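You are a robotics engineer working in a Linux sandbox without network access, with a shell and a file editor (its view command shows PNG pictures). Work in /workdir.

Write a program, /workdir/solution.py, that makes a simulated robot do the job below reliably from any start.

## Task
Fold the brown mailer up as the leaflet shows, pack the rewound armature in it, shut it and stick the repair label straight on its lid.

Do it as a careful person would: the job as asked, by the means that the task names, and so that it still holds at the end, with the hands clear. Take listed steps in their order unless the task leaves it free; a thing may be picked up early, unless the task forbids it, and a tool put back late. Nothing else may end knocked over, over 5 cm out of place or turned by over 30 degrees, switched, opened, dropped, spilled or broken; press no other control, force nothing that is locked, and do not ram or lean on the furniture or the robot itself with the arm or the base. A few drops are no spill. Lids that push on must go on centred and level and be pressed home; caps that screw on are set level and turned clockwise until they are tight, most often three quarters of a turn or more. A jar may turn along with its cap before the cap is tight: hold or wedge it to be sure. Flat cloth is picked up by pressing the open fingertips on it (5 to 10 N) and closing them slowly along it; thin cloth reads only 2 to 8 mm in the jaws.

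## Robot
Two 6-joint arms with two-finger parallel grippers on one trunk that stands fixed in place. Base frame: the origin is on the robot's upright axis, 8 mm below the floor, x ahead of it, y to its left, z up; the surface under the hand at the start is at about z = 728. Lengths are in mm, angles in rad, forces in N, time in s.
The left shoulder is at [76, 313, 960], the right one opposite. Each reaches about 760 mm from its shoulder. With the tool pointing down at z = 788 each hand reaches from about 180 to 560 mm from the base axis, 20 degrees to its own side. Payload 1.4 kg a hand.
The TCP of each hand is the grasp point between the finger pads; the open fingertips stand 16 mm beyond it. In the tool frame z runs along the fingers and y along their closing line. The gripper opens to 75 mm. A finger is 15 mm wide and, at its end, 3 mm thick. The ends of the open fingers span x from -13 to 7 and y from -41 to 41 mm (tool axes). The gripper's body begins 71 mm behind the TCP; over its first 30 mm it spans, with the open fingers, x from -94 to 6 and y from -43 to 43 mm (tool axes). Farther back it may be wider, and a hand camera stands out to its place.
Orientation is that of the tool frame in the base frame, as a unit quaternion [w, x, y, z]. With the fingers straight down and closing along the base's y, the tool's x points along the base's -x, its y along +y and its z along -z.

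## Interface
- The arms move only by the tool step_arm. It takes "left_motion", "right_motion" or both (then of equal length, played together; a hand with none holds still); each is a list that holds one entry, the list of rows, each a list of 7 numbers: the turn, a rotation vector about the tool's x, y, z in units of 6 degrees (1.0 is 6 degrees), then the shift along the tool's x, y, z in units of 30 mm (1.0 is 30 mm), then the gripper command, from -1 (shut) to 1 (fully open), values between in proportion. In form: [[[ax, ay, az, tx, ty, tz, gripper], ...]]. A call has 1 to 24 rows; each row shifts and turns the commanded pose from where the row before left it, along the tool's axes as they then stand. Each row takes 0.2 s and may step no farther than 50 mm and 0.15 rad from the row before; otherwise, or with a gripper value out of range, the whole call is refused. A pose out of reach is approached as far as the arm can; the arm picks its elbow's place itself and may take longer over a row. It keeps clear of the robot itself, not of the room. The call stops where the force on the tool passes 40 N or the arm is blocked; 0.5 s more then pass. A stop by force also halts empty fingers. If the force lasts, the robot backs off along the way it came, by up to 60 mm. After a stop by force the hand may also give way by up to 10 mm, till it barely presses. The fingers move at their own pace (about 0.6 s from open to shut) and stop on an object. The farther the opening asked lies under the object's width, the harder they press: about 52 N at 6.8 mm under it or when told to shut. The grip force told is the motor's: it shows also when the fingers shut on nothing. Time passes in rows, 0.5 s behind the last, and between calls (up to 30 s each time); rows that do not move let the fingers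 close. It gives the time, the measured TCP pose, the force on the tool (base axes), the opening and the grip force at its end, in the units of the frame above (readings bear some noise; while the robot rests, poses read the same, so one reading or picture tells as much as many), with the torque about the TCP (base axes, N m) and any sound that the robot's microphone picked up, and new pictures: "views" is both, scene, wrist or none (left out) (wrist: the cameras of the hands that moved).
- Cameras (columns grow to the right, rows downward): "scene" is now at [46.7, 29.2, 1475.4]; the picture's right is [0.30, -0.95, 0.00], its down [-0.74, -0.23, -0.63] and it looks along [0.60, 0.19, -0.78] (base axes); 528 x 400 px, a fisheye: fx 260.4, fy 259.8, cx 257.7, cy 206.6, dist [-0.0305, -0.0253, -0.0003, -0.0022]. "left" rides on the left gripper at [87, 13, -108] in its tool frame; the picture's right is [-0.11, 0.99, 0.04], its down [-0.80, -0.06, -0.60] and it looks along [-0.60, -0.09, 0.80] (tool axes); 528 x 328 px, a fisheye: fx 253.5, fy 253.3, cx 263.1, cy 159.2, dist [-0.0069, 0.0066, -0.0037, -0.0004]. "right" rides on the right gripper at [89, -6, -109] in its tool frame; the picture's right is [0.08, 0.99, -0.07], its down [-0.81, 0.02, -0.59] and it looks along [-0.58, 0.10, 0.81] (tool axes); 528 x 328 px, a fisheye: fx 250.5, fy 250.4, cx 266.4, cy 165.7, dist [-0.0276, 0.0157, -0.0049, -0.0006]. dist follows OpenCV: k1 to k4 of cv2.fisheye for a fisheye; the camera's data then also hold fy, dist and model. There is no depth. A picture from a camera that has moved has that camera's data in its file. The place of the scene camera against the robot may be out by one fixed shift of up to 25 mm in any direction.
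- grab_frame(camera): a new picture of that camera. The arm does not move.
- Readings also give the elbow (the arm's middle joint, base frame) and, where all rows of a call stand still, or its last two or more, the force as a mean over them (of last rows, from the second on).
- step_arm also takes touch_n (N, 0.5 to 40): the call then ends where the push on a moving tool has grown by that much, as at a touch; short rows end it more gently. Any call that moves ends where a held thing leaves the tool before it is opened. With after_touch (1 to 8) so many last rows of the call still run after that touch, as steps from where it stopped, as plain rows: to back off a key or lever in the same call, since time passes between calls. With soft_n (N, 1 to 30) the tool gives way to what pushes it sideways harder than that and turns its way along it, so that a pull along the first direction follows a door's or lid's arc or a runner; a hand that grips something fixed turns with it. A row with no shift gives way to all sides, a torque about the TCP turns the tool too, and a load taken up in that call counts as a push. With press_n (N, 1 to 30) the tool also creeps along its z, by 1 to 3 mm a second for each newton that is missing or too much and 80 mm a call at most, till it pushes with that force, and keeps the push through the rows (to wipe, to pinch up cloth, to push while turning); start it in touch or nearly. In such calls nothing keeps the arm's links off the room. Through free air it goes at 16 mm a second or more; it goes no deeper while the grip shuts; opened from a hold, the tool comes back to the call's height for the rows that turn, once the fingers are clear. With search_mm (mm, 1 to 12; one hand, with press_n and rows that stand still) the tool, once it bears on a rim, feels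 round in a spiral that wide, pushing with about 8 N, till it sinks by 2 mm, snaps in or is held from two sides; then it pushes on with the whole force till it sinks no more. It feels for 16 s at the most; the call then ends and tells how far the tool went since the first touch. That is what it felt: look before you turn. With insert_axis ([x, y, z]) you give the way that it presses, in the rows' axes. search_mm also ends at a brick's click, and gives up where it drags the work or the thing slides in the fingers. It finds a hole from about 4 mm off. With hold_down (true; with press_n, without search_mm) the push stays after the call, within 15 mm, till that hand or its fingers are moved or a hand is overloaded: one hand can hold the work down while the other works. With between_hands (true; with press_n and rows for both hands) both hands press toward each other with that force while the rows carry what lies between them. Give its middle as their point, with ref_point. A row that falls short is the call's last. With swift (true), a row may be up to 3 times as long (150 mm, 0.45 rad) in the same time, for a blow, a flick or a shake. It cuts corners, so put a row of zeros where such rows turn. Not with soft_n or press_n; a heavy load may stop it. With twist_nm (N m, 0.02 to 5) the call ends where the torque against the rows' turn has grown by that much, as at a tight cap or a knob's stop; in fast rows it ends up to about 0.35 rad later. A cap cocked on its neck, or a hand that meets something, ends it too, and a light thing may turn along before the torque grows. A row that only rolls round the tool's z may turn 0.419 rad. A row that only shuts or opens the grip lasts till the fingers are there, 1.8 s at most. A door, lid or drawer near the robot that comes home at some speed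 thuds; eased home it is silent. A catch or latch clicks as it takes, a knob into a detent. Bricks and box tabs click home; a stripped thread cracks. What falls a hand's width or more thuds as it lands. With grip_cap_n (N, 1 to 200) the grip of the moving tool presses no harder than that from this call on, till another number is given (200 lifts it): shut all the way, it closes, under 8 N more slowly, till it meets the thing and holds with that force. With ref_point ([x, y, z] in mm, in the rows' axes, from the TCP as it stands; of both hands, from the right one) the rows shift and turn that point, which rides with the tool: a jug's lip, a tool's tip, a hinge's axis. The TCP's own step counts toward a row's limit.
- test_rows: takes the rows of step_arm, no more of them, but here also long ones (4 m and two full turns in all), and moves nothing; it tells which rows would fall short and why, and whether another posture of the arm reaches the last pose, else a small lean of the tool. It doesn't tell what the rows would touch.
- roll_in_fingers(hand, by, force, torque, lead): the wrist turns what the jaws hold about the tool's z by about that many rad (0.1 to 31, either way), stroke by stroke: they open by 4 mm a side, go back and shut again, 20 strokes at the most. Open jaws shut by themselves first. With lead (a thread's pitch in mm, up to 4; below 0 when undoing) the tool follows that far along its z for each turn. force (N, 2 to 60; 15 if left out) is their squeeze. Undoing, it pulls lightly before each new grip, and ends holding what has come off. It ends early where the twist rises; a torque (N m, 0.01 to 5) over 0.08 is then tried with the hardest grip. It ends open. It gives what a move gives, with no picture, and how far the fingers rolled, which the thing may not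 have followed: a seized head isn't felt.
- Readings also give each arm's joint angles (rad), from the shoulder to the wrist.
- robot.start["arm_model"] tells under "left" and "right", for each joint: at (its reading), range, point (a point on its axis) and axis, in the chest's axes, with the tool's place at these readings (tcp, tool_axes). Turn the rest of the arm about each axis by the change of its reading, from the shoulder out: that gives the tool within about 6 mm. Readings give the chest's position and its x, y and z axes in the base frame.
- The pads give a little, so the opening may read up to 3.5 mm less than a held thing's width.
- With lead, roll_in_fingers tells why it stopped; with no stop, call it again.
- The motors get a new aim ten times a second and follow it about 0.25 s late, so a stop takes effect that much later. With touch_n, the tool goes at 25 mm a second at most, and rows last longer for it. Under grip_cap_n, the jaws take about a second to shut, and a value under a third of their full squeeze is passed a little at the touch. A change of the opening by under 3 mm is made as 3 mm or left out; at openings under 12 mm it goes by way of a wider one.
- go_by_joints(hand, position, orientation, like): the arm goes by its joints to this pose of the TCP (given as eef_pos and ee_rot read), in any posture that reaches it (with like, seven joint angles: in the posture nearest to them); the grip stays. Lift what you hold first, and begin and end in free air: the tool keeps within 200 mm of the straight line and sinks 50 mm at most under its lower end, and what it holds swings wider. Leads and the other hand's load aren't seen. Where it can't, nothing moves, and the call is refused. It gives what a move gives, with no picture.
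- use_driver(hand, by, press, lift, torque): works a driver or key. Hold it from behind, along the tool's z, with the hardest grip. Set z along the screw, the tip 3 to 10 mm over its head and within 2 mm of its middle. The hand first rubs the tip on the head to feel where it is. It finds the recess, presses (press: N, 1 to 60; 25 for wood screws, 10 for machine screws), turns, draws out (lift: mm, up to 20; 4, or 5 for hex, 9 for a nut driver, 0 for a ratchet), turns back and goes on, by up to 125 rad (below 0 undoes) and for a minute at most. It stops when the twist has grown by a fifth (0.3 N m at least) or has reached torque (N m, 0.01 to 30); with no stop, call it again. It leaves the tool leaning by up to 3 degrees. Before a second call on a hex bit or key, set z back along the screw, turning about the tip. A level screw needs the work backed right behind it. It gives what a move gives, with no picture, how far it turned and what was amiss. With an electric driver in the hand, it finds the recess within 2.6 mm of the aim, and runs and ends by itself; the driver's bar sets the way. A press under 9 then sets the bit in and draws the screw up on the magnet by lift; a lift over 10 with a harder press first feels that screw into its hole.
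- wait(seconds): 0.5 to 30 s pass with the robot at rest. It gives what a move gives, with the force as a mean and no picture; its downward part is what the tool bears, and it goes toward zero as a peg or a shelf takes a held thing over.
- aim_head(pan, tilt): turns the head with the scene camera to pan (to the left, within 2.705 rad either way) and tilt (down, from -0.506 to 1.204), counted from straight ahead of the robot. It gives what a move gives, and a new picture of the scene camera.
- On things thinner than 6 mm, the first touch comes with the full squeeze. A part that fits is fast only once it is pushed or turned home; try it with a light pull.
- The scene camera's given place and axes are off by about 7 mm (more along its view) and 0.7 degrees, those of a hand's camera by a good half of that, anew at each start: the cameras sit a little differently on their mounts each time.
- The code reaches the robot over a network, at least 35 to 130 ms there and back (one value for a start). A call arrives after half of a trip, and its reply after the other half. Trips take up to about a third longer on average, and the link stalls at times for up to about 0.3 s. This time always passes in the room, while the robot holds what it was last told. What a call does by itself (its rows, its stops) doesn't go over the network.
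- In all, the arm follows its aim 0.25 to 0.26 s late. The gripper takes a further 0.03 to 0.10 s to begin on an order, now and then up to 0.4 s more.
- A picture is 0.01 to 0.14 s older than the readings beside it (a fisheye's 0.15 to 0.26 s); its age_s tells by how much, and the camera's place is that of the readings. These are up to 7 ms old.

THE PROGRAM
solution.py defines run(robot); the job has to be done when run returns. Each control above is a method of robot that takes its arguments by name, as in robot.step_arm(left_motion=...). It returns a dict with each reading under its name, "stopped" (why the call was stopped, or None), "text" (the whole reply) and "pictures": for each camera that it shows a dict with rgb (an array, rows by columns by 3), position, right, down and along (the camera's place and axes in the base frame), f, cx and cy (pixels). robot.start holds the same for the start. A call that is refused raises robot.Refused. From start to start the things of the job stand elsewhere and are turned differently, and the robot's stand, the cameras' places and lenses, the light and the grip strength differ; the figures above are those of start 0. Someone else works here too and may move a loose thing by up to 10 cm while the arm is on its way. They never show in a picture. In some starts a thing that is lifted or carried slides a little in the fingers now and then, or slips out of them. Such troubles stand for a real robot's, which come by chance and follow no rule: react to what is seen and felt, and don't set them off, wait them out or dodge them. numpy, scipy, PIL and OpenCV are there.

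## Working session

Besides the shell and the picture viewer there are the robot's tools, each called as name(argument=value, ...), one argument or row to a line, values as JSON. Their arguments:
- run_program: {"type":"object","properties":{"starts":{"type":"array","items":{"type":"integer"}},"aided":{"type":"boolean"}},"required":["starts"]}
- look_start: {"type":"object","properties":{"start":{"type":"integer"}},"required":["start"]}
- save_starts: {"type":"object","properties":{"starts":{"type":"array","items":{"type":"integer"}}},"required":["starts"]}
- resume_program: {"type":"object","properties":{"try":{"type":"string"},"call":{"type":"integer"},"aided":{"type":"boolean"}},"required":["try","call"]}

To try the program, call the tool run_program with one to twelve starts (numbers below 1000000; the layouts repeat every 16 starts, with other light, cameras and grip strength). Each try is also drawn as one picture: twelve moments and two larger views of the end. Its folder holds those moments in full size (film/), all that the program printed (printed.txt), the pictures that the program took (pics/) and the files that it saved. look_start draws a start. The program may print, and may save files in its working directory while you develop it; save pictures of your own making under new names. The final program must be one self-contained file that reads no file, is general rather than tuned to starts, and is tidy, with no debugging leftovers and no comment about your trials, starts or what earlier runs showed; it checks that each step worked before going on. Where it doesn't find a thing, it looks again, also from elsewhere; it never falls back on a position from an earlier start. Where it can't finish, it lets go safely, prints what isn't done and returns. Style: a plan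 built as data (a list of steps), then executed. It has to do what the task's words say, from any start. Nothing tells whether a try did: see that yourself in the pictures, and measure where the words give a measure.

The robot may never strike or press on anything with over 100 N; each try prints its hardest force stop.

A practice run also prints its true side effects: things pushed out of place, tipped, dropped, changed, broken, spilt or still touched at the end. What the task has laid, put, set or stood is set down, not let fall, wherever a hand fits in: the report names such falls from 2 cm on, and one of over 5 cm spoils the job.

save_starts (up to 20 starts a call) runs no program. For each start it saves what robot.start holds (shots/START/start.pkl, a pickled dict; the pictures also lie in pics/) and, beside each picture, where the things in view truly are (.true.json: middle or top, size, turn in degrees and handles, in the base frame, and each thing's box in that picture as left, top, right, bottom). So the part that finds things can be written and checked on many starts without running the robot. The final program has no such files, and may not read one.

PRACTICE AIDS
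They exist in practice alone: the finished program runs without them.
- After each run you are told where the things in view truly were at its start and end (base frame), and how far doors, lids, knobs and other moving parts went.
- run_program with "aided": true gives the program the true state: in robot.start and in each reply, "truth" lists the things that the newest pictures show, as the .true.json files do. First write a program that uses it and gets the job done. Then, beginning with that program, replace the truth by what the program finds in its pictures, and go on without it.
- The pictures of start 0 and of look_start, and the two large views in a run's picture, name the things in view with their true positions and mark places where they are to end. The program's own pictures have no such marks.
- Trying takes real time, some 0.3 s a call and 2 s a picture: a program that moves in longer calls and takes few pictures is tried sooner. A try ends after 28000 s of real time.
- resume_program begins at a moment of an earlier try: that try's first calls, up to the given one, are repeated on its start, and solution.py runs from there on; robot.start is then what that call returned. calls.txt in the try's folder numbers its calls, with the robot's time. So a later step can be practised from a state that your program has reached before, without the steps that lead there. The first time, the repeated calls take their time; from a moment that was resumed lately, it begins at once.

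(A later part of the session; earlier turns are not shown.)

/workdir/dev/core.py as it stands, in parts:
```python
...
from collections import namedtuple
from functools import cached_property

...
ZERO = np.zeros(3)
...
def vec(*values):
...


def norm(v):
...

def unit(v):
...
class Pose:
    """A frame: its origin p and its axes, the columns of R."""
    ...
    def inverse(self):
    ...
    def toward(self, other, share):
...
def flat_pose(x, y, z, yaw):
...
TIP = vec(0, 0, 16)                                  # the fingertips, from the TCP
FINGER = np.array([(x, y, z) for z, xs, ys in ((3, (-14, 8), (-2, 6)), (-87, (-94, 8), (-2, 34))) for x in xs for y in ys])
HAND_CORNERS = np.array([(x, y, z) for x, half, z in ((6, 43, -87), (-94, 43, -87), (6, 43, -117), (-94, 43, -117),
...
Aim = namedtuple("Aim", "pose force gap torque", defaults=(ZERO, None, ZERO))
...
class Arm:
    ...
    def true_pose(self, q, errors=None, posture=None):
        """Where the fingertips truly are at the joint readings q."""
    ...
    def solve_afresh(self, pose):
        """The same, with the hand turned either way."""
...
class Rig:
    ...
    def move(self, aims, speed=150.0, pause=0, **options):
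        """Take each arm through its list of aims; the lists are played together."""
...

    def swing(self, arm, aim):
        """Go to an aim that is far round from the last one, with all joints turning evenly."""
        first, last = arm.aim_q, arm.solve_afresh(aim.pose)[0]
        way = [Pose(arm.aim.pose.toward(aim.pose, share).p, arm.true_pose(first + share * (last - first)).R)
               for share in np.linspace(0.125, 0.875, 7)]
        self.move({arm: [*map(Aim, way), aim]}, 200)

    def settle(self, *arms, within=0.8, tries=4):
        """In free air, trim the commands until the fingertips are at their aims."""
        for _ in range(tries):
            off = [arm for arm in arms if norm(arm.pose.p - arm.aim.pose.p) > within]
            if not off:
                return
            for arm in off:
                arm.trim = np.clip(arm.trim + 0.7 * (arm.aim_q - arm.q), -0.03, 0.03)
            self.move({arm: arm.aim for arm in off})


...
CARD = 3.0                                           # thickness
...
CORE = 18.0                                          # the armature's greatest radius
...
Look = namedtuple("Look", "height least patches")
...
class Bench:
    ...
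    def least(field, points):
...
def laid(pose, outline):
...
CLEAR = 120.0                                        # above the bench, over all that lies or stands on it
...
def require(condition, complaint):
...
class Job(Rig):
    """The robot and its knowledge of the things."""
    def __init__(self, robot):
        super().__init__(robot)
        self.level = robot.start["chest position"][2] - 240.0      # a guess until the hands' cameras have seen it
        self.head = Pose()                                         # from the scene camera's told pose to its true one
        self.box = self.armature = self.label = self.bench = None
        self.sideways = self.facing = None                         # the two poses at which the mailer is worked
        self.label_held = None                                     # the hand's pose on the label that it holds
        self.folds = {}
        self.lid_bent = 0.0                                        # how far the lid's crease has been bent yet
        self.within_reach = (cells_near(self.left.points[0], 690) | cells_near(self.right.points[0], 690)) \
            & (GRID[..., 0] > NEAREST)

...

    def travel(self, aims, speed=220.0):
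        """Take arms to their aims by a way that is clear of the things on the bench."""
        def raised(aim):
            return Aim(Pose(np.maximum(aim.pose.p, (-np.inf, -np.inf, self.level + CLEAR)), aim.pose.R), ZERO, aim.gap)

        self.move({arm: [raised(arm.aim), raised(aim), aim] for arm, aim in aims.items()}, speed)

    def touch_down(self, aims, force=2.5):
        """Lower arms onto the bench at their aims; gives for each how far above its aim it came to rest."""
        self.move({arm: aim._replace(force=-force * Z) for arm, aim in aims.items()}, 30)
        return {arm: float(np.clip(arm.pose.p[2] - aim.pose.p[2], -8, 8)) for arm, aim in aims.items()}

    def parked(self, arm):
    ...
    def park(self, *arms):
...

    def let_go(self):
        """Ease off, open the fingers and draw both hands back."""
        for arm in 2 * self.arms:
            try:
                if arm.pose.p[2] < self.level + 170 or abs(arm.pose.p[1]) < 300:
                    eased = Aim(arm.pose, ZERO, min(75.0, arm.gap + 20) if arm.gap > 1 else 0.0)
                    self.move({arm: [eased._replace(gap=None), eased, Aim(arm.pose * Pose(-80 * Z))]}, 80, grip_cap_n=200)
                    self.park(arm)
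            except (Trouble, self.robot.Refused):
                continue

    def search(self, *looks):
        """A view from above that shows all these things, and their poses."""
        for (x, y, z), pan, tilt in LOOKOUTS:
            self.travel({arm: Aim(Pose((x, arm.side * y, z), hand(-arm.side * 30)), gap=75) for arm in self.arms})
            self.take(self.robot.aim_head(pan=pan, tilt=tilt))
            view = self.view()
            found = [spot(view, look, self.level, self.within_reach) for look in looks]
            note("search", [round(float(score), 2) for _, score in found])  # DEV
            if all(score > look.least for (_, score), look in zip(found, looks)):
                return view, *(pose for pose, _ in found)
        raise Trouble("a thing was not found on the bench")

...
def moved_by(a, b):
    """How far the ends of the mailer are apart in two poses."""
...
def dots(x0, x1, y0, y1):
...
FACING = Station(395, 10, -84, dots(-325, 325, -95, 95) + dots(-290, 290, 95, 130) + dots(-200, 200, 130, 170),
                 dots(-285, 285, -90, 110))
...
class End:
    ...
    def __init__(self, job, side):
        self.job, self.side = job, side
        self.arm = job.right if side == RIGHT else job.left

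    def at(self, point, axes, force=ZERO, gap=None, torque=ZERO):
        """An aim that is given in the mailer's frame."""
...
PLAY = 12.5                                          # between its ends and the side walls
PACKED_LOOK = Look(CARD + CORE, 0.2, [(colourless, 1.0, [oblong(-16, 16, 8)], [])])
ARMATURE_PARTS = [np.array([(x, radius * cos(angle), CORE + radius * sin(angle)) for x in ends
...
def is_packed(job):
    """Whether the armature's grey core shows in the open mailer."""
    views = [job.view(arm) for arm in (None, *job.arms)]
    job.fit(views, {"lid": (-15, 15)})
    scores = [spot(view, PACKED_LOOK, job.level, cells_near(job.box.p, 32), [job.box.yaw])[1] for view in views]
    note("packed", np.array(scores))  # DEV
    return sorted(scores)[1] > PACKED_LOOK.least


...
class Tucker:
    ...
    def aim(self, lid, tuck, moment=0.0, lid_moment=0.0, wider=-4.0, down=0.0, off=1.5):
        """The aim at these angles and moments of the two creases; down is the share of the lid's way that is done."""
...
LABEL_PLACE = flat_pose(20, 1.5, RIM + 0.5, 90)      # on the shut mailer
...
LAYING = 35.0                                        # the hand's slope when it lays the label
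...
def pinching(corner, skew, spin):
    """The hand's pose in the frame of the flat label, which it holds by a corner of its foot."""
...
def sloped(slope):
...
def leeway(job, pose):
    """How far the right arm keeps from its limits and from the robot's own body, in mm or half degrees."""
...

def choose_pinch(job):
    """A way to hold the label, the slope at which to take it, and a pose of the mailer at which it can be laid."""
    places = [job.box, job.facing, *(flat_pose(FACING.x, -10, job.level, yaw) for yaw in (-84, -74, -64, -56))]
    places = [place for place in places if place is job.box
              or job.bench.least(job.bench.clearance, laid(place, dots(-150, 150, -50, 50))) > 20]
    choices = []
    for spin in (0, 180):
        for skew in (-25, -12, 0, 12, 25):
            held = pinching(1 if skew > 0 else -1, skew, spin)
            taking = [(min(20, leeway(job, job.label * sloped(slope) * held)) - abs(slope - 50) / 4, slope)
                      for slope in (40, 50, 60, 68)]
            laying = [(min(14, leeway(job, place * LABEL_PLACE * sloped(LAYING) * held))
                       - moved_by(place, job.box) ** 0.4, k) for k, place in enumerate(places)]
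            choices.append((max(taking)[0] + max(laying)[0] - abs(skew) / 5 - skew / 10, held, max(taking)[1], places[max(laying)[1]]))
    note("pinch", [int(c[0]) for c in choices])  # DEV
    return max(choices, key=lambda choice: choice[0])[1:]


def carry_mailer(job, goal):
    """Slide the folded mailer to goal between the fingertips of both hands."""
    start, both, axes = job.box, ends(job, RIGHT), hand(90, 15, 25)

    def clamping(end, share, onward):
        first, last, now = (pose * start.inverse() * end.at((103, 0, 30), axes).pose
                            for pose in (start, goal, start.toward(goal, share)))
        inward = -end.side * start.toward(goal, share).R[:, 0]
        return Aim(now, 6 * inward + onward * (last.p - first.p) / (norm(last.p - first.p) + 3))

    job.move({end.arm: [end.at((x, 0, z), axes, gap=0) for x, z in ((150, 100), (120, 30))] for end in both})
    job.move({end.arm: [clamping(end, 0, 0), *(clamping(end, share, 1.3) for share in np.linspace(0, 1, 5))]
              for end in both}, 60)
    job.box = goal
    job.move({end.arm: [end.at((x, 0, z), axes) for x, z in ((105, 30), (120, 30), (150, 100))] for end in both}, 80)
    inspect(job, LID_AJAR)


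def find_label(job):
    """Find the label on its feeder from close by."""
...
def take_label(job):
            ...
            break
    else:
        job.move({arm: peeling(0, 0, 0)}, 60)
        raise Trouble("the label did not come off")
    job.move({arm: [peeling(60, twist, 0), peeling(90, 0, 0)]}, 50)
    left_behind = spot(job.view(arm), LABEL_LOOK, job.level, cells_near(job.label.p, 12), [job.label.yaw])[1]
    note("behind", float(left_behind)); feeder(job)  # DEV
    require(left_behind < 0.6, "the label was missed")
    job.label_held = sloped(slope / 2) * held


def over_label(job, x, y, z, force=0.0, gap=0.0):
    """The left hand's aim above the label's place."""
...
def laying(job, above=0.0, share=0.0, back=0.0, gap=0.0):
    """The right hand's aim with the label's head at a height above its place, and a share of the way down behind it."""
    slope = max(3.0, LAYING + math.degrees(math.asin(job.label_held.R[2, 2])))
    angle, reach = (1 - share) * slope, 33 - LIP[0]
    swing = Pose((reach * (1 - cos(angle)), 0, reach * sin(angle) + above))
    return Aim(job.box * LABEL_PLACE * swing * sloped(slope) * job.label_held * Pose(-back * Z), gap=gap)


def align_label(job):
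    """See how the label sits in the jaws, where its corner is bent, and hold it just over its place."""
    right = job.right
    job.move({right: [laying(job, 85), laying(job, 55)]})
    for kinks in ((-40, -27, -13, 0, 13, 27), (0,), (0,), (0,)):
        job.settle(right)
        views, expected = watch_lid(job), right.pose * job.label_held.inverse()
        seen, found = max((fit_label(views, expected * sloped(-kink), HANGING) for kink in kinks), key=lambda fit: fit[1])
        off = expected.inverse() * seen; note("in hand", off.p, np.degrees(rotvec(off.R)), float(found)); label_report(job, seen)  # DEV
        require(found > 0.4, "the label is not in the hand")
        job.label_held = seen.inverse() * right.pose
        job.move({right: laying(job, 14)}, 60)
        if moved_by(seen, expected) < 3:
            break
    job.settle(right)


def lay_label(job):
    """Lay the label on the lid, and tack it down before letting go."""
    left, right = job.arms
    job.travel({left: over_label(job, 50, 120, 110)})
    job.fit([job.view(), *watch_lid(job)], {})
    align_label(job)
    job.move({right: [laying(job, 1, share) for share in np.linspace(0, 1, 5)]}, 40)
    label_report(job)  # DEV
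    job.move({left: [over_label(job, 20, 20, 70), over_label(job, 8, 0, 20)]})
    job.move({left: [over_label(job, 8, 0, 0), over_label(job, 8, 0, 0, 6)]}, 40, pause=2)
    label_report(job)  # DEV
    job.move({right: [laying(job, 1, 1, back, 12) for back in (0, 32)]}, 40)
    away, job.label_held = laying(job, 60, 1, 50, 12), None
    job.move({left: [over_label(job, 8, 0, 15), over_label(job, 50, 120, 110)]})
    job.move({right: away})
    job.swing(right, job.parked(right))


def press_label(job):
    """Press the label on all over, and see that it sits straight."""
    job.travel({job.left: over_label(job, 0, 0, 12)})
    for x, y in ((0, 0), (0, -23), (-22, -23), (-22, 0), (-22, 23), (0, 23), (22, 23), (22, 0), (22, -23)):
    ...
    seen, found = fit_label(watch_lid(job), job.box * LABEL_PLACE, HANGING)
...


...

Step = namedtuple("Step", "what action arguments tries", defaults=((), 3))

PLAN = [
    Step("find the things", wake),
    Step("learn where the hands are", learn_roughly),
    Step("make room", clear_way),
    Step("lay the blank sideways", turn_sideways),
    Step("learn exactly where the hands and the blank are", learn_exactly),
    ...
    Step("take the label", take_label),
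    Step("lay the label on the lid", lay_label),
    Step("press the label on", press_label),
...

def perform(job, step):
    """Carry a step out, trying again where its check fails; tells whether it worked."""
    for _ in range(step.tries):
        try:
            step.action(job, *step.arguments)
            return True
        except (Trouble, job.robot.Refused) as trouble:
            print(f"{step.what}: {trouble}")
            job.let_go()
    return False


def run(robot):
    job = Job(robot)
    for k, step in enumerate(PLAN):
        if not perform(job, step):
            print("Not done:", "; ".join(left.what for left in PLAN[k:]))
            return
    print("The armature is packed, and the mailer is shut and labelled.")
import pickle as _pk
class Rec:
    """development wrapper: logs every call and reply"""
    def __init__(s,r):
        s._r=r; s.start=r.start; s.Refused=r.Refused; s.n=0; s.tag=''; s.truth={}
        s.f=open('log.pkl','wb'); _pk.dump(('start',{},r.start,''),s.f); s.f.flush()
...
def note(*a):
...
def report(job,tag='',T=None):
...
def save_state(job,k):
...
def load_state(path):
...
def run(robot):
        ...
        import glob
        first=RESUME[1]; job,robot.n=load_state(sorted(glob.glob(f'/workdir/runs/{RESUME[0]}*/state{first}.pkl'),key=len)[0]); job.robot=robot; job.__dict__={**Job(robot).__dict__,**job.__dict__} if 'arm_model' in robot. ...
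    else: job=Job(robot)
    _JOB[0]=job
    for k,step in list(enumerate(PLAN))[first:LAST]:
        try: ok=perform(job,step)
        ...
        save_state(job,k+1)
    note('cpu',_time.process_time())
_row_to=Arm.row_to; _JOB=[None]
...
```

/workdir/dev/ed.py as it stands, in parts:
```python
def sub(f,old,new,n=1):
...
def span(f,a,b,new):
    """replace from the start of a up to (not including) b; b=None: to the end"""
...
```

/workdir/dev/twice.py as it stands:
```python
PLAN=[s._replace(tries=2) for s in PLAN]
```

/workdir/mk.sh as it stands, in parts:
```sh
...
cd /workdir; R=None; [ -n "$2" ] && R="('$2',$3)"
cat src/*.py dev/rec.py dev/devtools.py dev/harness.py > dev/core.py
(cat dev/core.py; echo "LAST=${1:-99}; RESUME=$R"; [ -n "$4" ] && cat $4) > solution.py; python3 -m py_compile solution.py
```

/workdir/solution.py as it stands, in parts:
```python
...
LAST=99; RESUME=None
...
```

View /workdir/tmp/m.png

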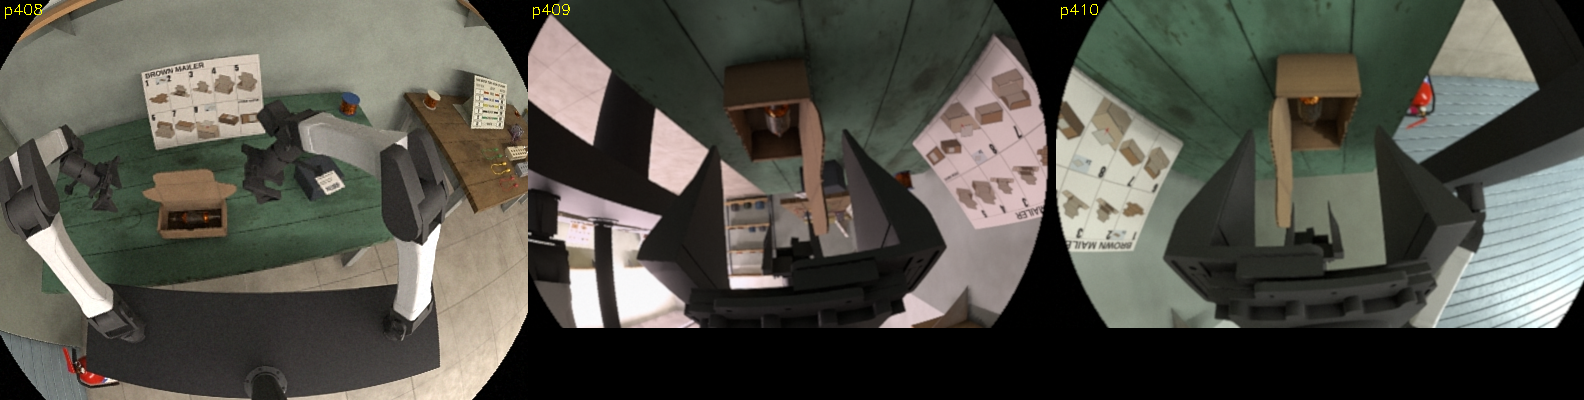

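```bash
cd /workdir && cat > tmp/e.py <<'E'
import sys; sys.path.insert(0,'dev')
from ed import *
sub('k_pack.py','Look(CARD + CORE, 0.2,','Look(CARD + CORE, -0.3,')
sub('k_pack.py','sorted(scores)[1] > PACKED','max(scores) > PACKED')
span('m_label.py','def choose_pinch(','def carry_mailer(','''def ease_of_laying(job, place, held):
    """With the mailer at that place, the left arm has to reach the lid past the right wrist."""
    pose, shoulder = place * LABEL_PLACE * sloped(LAYING) * held, job.left.points[0]
    reach = (place.p - shoulder) * (1, 1, 0)
    aside = np.cross(unit(reach), Z) @ (pose(WRIST) - shoulder)
    return min(14, leeway(job, pose)) + min(0, aside - 140) / 3 + min(0, 420 - norm(reach)) / 8 \\
        - moved_by(place, job.box) ** 0.4


def choose_pinch(job):
    """A way to hold the label, the slope at which to take it, and a pose of the mailer at which it can be laid."""
    places = [flat_pose(FACING.x, y, job.level, yaw) for y in (-10, 50, 110, 170) for yaw in (-84, -72, -60)]
    places = [job.box, *(place for place in places
                         if job.bench.least(job.bench.clearance, laid(place, dots(-185, 185, -55, 75))) > 15)]
    choices = []
    for spin in (0, 180):
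        for skew in (-25, -12, 0, 12, 25):
            held = pinching(1 if skew > 0 else -1, skew, spin)
            taking, slope = max((min(20, leeway(job, job.label * sloped(slope) * held)) - abs(slope - 50) / 4, slope)
                                for slope in (40, 50, 60, 68))
            ease, k = max((ease_of_laying(job, place, held), k) for k, place in enumerate(places))
            choices.append((taking + ease - abs(skew) / 5, held, slope, places[k]))
    note("pinch", [int(c[0]) for c in choices])  # DEV
    return max(choices, key=lambda choice: choice[0])[1:]


''')
sub('b_arm.py','''FINGER = np.array''','''WRIST = vec(-44, 0, -200)                            # this and what follows, from the fingertips
FINGER = np.array''')
sub('m_label.py','''    arm = job.right
    find_label(job)
    held,''','''    if job.label_held:
        return
    arm = job.right
    find_label(job)
    held,''')
sub('m_label.py','job.label_held = sloped(slope / 2) * held','job.label_held = sloped(15) * held')
sub('m_label.py','(-40, -27, -13, 0, 13, 27)','range(-34, 58, 13)')
sub('m_label.py','''        require(found > 0.4, "the label is not in the hand")
        job.label_held = seen.inverse() * right.pose
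''','''        job.label_held = seen.inverse() * right.pose if found > 0.4 else None
        require(job.label_held, "the label is not in the hand")
''')
sub('m_label.py','''    return Aim(job.box * LABEL_PLACE * swing *''','''    side = math.copysign(1, job.label_held.p[1])                 # as it bends, it swerves to the side that is held
    place = job.box * LABEL_PLACE * flat_pose(0, -2 * side, 0, -1.8 * side)
    return Aim(place * swing *''')
span('m_label.py','''    job.move({right: [laying(job, 1, 1, back, 12)''','''    job.travel({job.left: over_label(job, 0, 0, 12)})''','''    away, job.label_held = [laying(job, 1, 1, back, 12) for back in (0, 32)], None
    job.label_laid = True
    job.move({right: away}, 40)
    job.move({left: over_label(job, 8, 0, 15)})


def press_label(job):
    """Press the label on all over, and see that it sits straight."""
    job.park(job.left)
    job.swing(job.right, job.parked(job.right))
''')
sub('m_label.py','''    if job.label_held:
        return
''','''    if job.label_held or job.label_laid:
        return
''')
sub('m_label.py','''    left, right = job.arms
    job.travel({left: over_label''','''    if job.label_laid:
        return
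    left, right = job.arms
    job.travel({left: over_label''')
sub('g_job.py','''        self.folds = {}
''','''        self.label_laid = False
        self.folds = {}
''')
# swing moves to Job and rises first
span('b_arm.py','    def swing(','    def settle(','')
span('g_job.py','    def travel(','    def touch_down(','''    def raised(self, aim):
        return Aim(Pose(np.maximum(aim.pose.p, (-np.inf, -np.inf, self.level + CLEAR)), aim.pose.R), ZERO, aim.gap)

    def travel(self, aims):
        """Take arms to their aims by a way that is clear of the things on the bench."""
        self.move({arm: [self.raised(arm.aim), self.raised(aim), aim] for arm, aim in aims.items()}, 220)

    def swing(self, arm, aim):
        """Rise, and go to an aim that is far round from the last one, with all joints turning evenly."""
        first, last, start = arm.aim_q, arm.solve_afresh(aim.pose)[0], self.raised(arm.aim)
        way = [Pose(start.pose.toward(aim.pose, share).p, arm.true_pose(first + share * (last - first)).R)
               for share in np.linspace(0.125, 0.875, 7)]
        self.move({arm: [start, *map(Aim, way), aim]}, 200)

''')
span('g_job.py','    def let_go(','    def search(','''    def let_go(self):
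        """Ease off, open the fingers and draw both hands back; one may have to wait for the other."""
        for back in (80, 30, 0):
            for arm in self.arms:
                if norm(arm.pose.p - self.parked(arm).pose.p) < 20:
                    continue
                gap = min(75.0, arm.gap + 20) if arm.gap > 1 else 0.0
                with suppress(Trouble, self.robot.Refused):
                    self.move({arm: [Aim(arm.pose), Aim(arm.pose, gap=gap), Aim(arm.pose * Pose(-back * Z))]},
                              80, grip_cap_n=200)
                    self.swing(arm, self.parked(arm))

''')
sub('a_base.py','from functools','from contextlib import suppress\nfrom functools')
span('z_plan.py','Step = namedtuple','PLAN = [','''# A step raises Trouble where its check fails. It is then tried again, beginning that many steps back.
Step = namedtuple("Step", "what action arguments back", defaults=((), 0))
TRIES = 3

''')
sub('z_plan.py','Step("lay the label on the lid", lay_label)','Step("lay the label on the lid", lay_label, back=1)')
span('z_plan.py','def perform(',None,'''def perform(job, step):
    """Carry a step out; tells whether it worked."""
    try:
        step.action(job, *step.arguments)
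    except (Trouble, job.robot.Refused) as trouble:
        print(f"{step.what}: {trouble}")
        job.let_go()
        return False
    return True


def run(robot):
    job, failures, k = Job(robot), [], 0
    while k < len(PLAN):
        if perform(job, PLAN[k]):
            k += 1
            continue
        failures.append(k)
        if failures.count(k) == TRIES:
            print("Not done:", "; ".join(step.what for step in PLAN[k:]))
            return
        k -= PLAN[k].back
    print("The armature is packed, and the mailer is shut and labelled.")
''')
span('dev/harness.py','    for k,step in list(enumerate(PLAN))',"    note('cpu'",'''    k=first; fails=[]
    while k<min(LAST,len(PLAN)):
        step=PLAN[k]
        try: ok=perform(job,step)
        except Exception as e:
            note('CRASH',repr(e),[(f.name,f.lineno) for f in traceback.extract_tb(e.__traceback__)[1:7]]); report(job,f'{k}:x'); break
        if not ok:
            fails.append(k)
            if fails.count(k)>=(TRIES if k>4 else 3): report(job,f'{k}:x'); break
            k-=step.back; continue
        report(job,f'{k}:{step.action.__name__}'); k+=1
        save_state(job,k)
''')
sub('dev/harness.py',"{'lid_bent':0,'label_held':None,","{'lid_bent':0,'label_held':None,'label_laid':False,")
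open('dev/once.py','w').write('TRIES=1\n'); open('dev/twice.py','w').write('TRIES=2\n')
E
python3 tmp/e.py && ./mk.sh 99 "" "" dev/twice.py; cat > tmp/a.py <<'E'
import sys,time; sys.path.insert(0,'dev')
import core
from core import *
job,n=load_state('runs/106_start8/state17.pkl'); job.bench.clearance[:]=100
for x,y,h in [(393,-305,17),(325,-393,-12),(336,-315,-4),(468,-492,34),(635,-89,-18),(413,-435,36),(262,-366,-16),(581,-209,37)]:
    job.label=flat_pose(x,y,job.level+75,h); t=time.time(); held,slope,place=choose_pinch(job); print((x,y,h),slope,place.p[:2],round(place.yaw),int(time.time()-t))
E
python3 tmp/a.py
```

```text
pinch [27, 26, 28, 25, 18, -91, 9, 28, 20, 8] | (393, -305, 17) 50 [395.  50.] -72 3
pinch [24, 24, 26, 23, 15, 7, 27, 26, 17, 8] | (325, -393, -12) 60 [393.6  20.7] -86 3
pinch [27, 26, 26, 23, 4, 24, 27, 26, 20, 8] | (336, -315, -4) 60 [393.6  20.7] -86 3
pinch [-91, 15, 28, 25, 18, -91, -89, -90, -98, -110] | (468, -492, 34) 50 [395.  50.] -72 3
pinch [14, -92, -90, -93, -100, 27, 29, 28, -98, -110] | (635, -89, -18) 50 [393.6  20.7] -86 3
pinch [-91, 26, 28, 25, 18, -91, -89, -90, -98, -110] | (413, -435, 36) 50 [395.  50.] -72 3
pinch [-10, -7, -3, -6, -100, -91, -2, 3, 8, 2] | (262, -366, -16) 68 [395. -10.] -60 3
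pinch [24, 26, 28, 25, 18, -91, -89, 15, 20, 8] | (581, -209, 37) 50 [395.  50.] -72 3
```

```bash
cd /workdir && ls && wc -l src/*.py && cat mk.sh && cat sum.sh && cat dev/twice.py
```

```text
__pycache__
build.sh
cal
dev
exp
last.sh
mk.sh
pics
runs
shots
solution.py
src
start0
sum.sh
tmp
   112 src/a_base.py
   257 src/b_arm.py
    81 src/c_mailer.py
   175 src/d_vision.py
   107 src/e_track.py
   108 src/f_things.py
   160 src/g_job.py
   155 src/h_place.py
   199 src/i_walls.py
   183 src/j_sides.py
   128 src/k_pack.py
   173 src/l_lid.py
   238 src/m_label.py
    53 src/z_plan.py
  2129 total
#!/bin/bash
# mk.sh [LAST [RUN STEP [extra.py]]] : development build of the whole plan
cd /workdir; R=None; [ -n "$2" ] && R="('$2',$3)"
cat src/*.py dev/rec.py dev/devtools.py dev/harness.py > dev/core.py
(cat dev/core.py; echo "LAST=${1:-99}; RESUME=$R"; [ -n "$4" ] && cat $4) > solution.py; python3 -m py_compile solution.py
#!/bin/bash
# sum.sh [FROM [TO]]: brief account of runs; steps with trouble in full
cd /workdir; python3 - "$@" <<'PY'
import sys,glob,re; sys.path.insert(0,'dev')
from geo import log
import numpy as np
S={'front wall':'F','back wall':'B','lid':'lid','tuck flap':'tuck'}
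for s_ in ('left','right'):
    for a_,b_ in (('outer wall','o'),('wall top','t'),('inner wall','i'),('front ear','fe'),('back ear','be'),('lid wing','w')): S[s_+' '+a_]=s_[0].upper()+b_
runs=sorted(glob.glob('runs/[0-9]*'),key=lambda r:(r[5:8],int(r.split('start')[1]))); a=sys.argv[1:] or [runs[-1][5:8]]
for r in [r for r in runs if int(a[0])<=int(r[5:8])<=int(a[-1] if len(a)>1 else 999)]:
    try: t=open(r+'/out.txt').read()
    except OSError: print('==',r[5:],open(r+'/printed.txt').read().strip()[-600:]); continue
    steps=re.findall(r'#(\d+) (\d+):',t); L=log(r[5:]+'/')if 0 else log(r[5:]+'\0'*0) ; T={}; first={}; moved={}; at={}
    off=int(open(r+'/calls.txt').read().strip().split('\n')[-1].split()[0])-(len(L)-1)
    for i,(nm,kw,o,tag) in enumerate(L):
        for x in o.get('truth') or []:
            if 'now' in x: T[S[x['name'][13:]]]=int(round(x['now']))
            elif not x['name'].startswith(('brown','rewound')):
                d=np.linalg.norm(np.subtract(x['centre'],first.setdefault(x['name'],x['centre'])))
                if d>3.5 and (x['name']!='repair label' or 16 not in at): moved[x['name']]=(moved.get(x['name'],(i+off,))[0],int(d))
        for n,k in steps:
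            if int(n)==i+off: at[int(k)]=dict(T)
    g=lambda k,*n:'/'.join(str(at[k].get(x)) for x in n) if k in at else '-'
    print('==',r[5:],'last',':'.join(steps[-1]) if steps else None,'slides',len(re.findall(r'^(?:.*?\| )?\d+ -?\d+ -?\d+ \|.*3:turn',t,re.M)) and len(re.findall(r'(?:^|(?<=\| ))\d+ -?\d+ -?\d+ (?=\|)',t,re.M))-1,'FB',g(6,'F','B'),g(9,'F','B'),'ears',g(9,'Lfe','Lbe','Rfe','Rbe'),'draws',t.count('.drawn'),g(11,'Lt','Rt'),'wings',g(15,'Lw','Rw','tuck'),'lid',g(16,'lid','tuck'),*re.findall(r'ARM [^]]*',t)[-1:],*re.findall(r'LAB [^t]*',t)[-1:],*[f'LEANT{i+off}' for i,x in enumerate(L) if 'leant' in x[2].get('text','')],moved or '',*re.findall(r'NEAR \S+',t),*['STOP '+x[:34]+y[-20:] for x,y in re.findall(r'STOPPED (?:row \d+ )?([^[]*)\[([^|]*)',t)])
    for l in t.strip().split('\n'):
        if not re.search(r'#\d+ \d+:',l) and not l.startswith('cpu') or 'CRASH' in l: print('   ',l[-700:])
PY
TRIES=2
```

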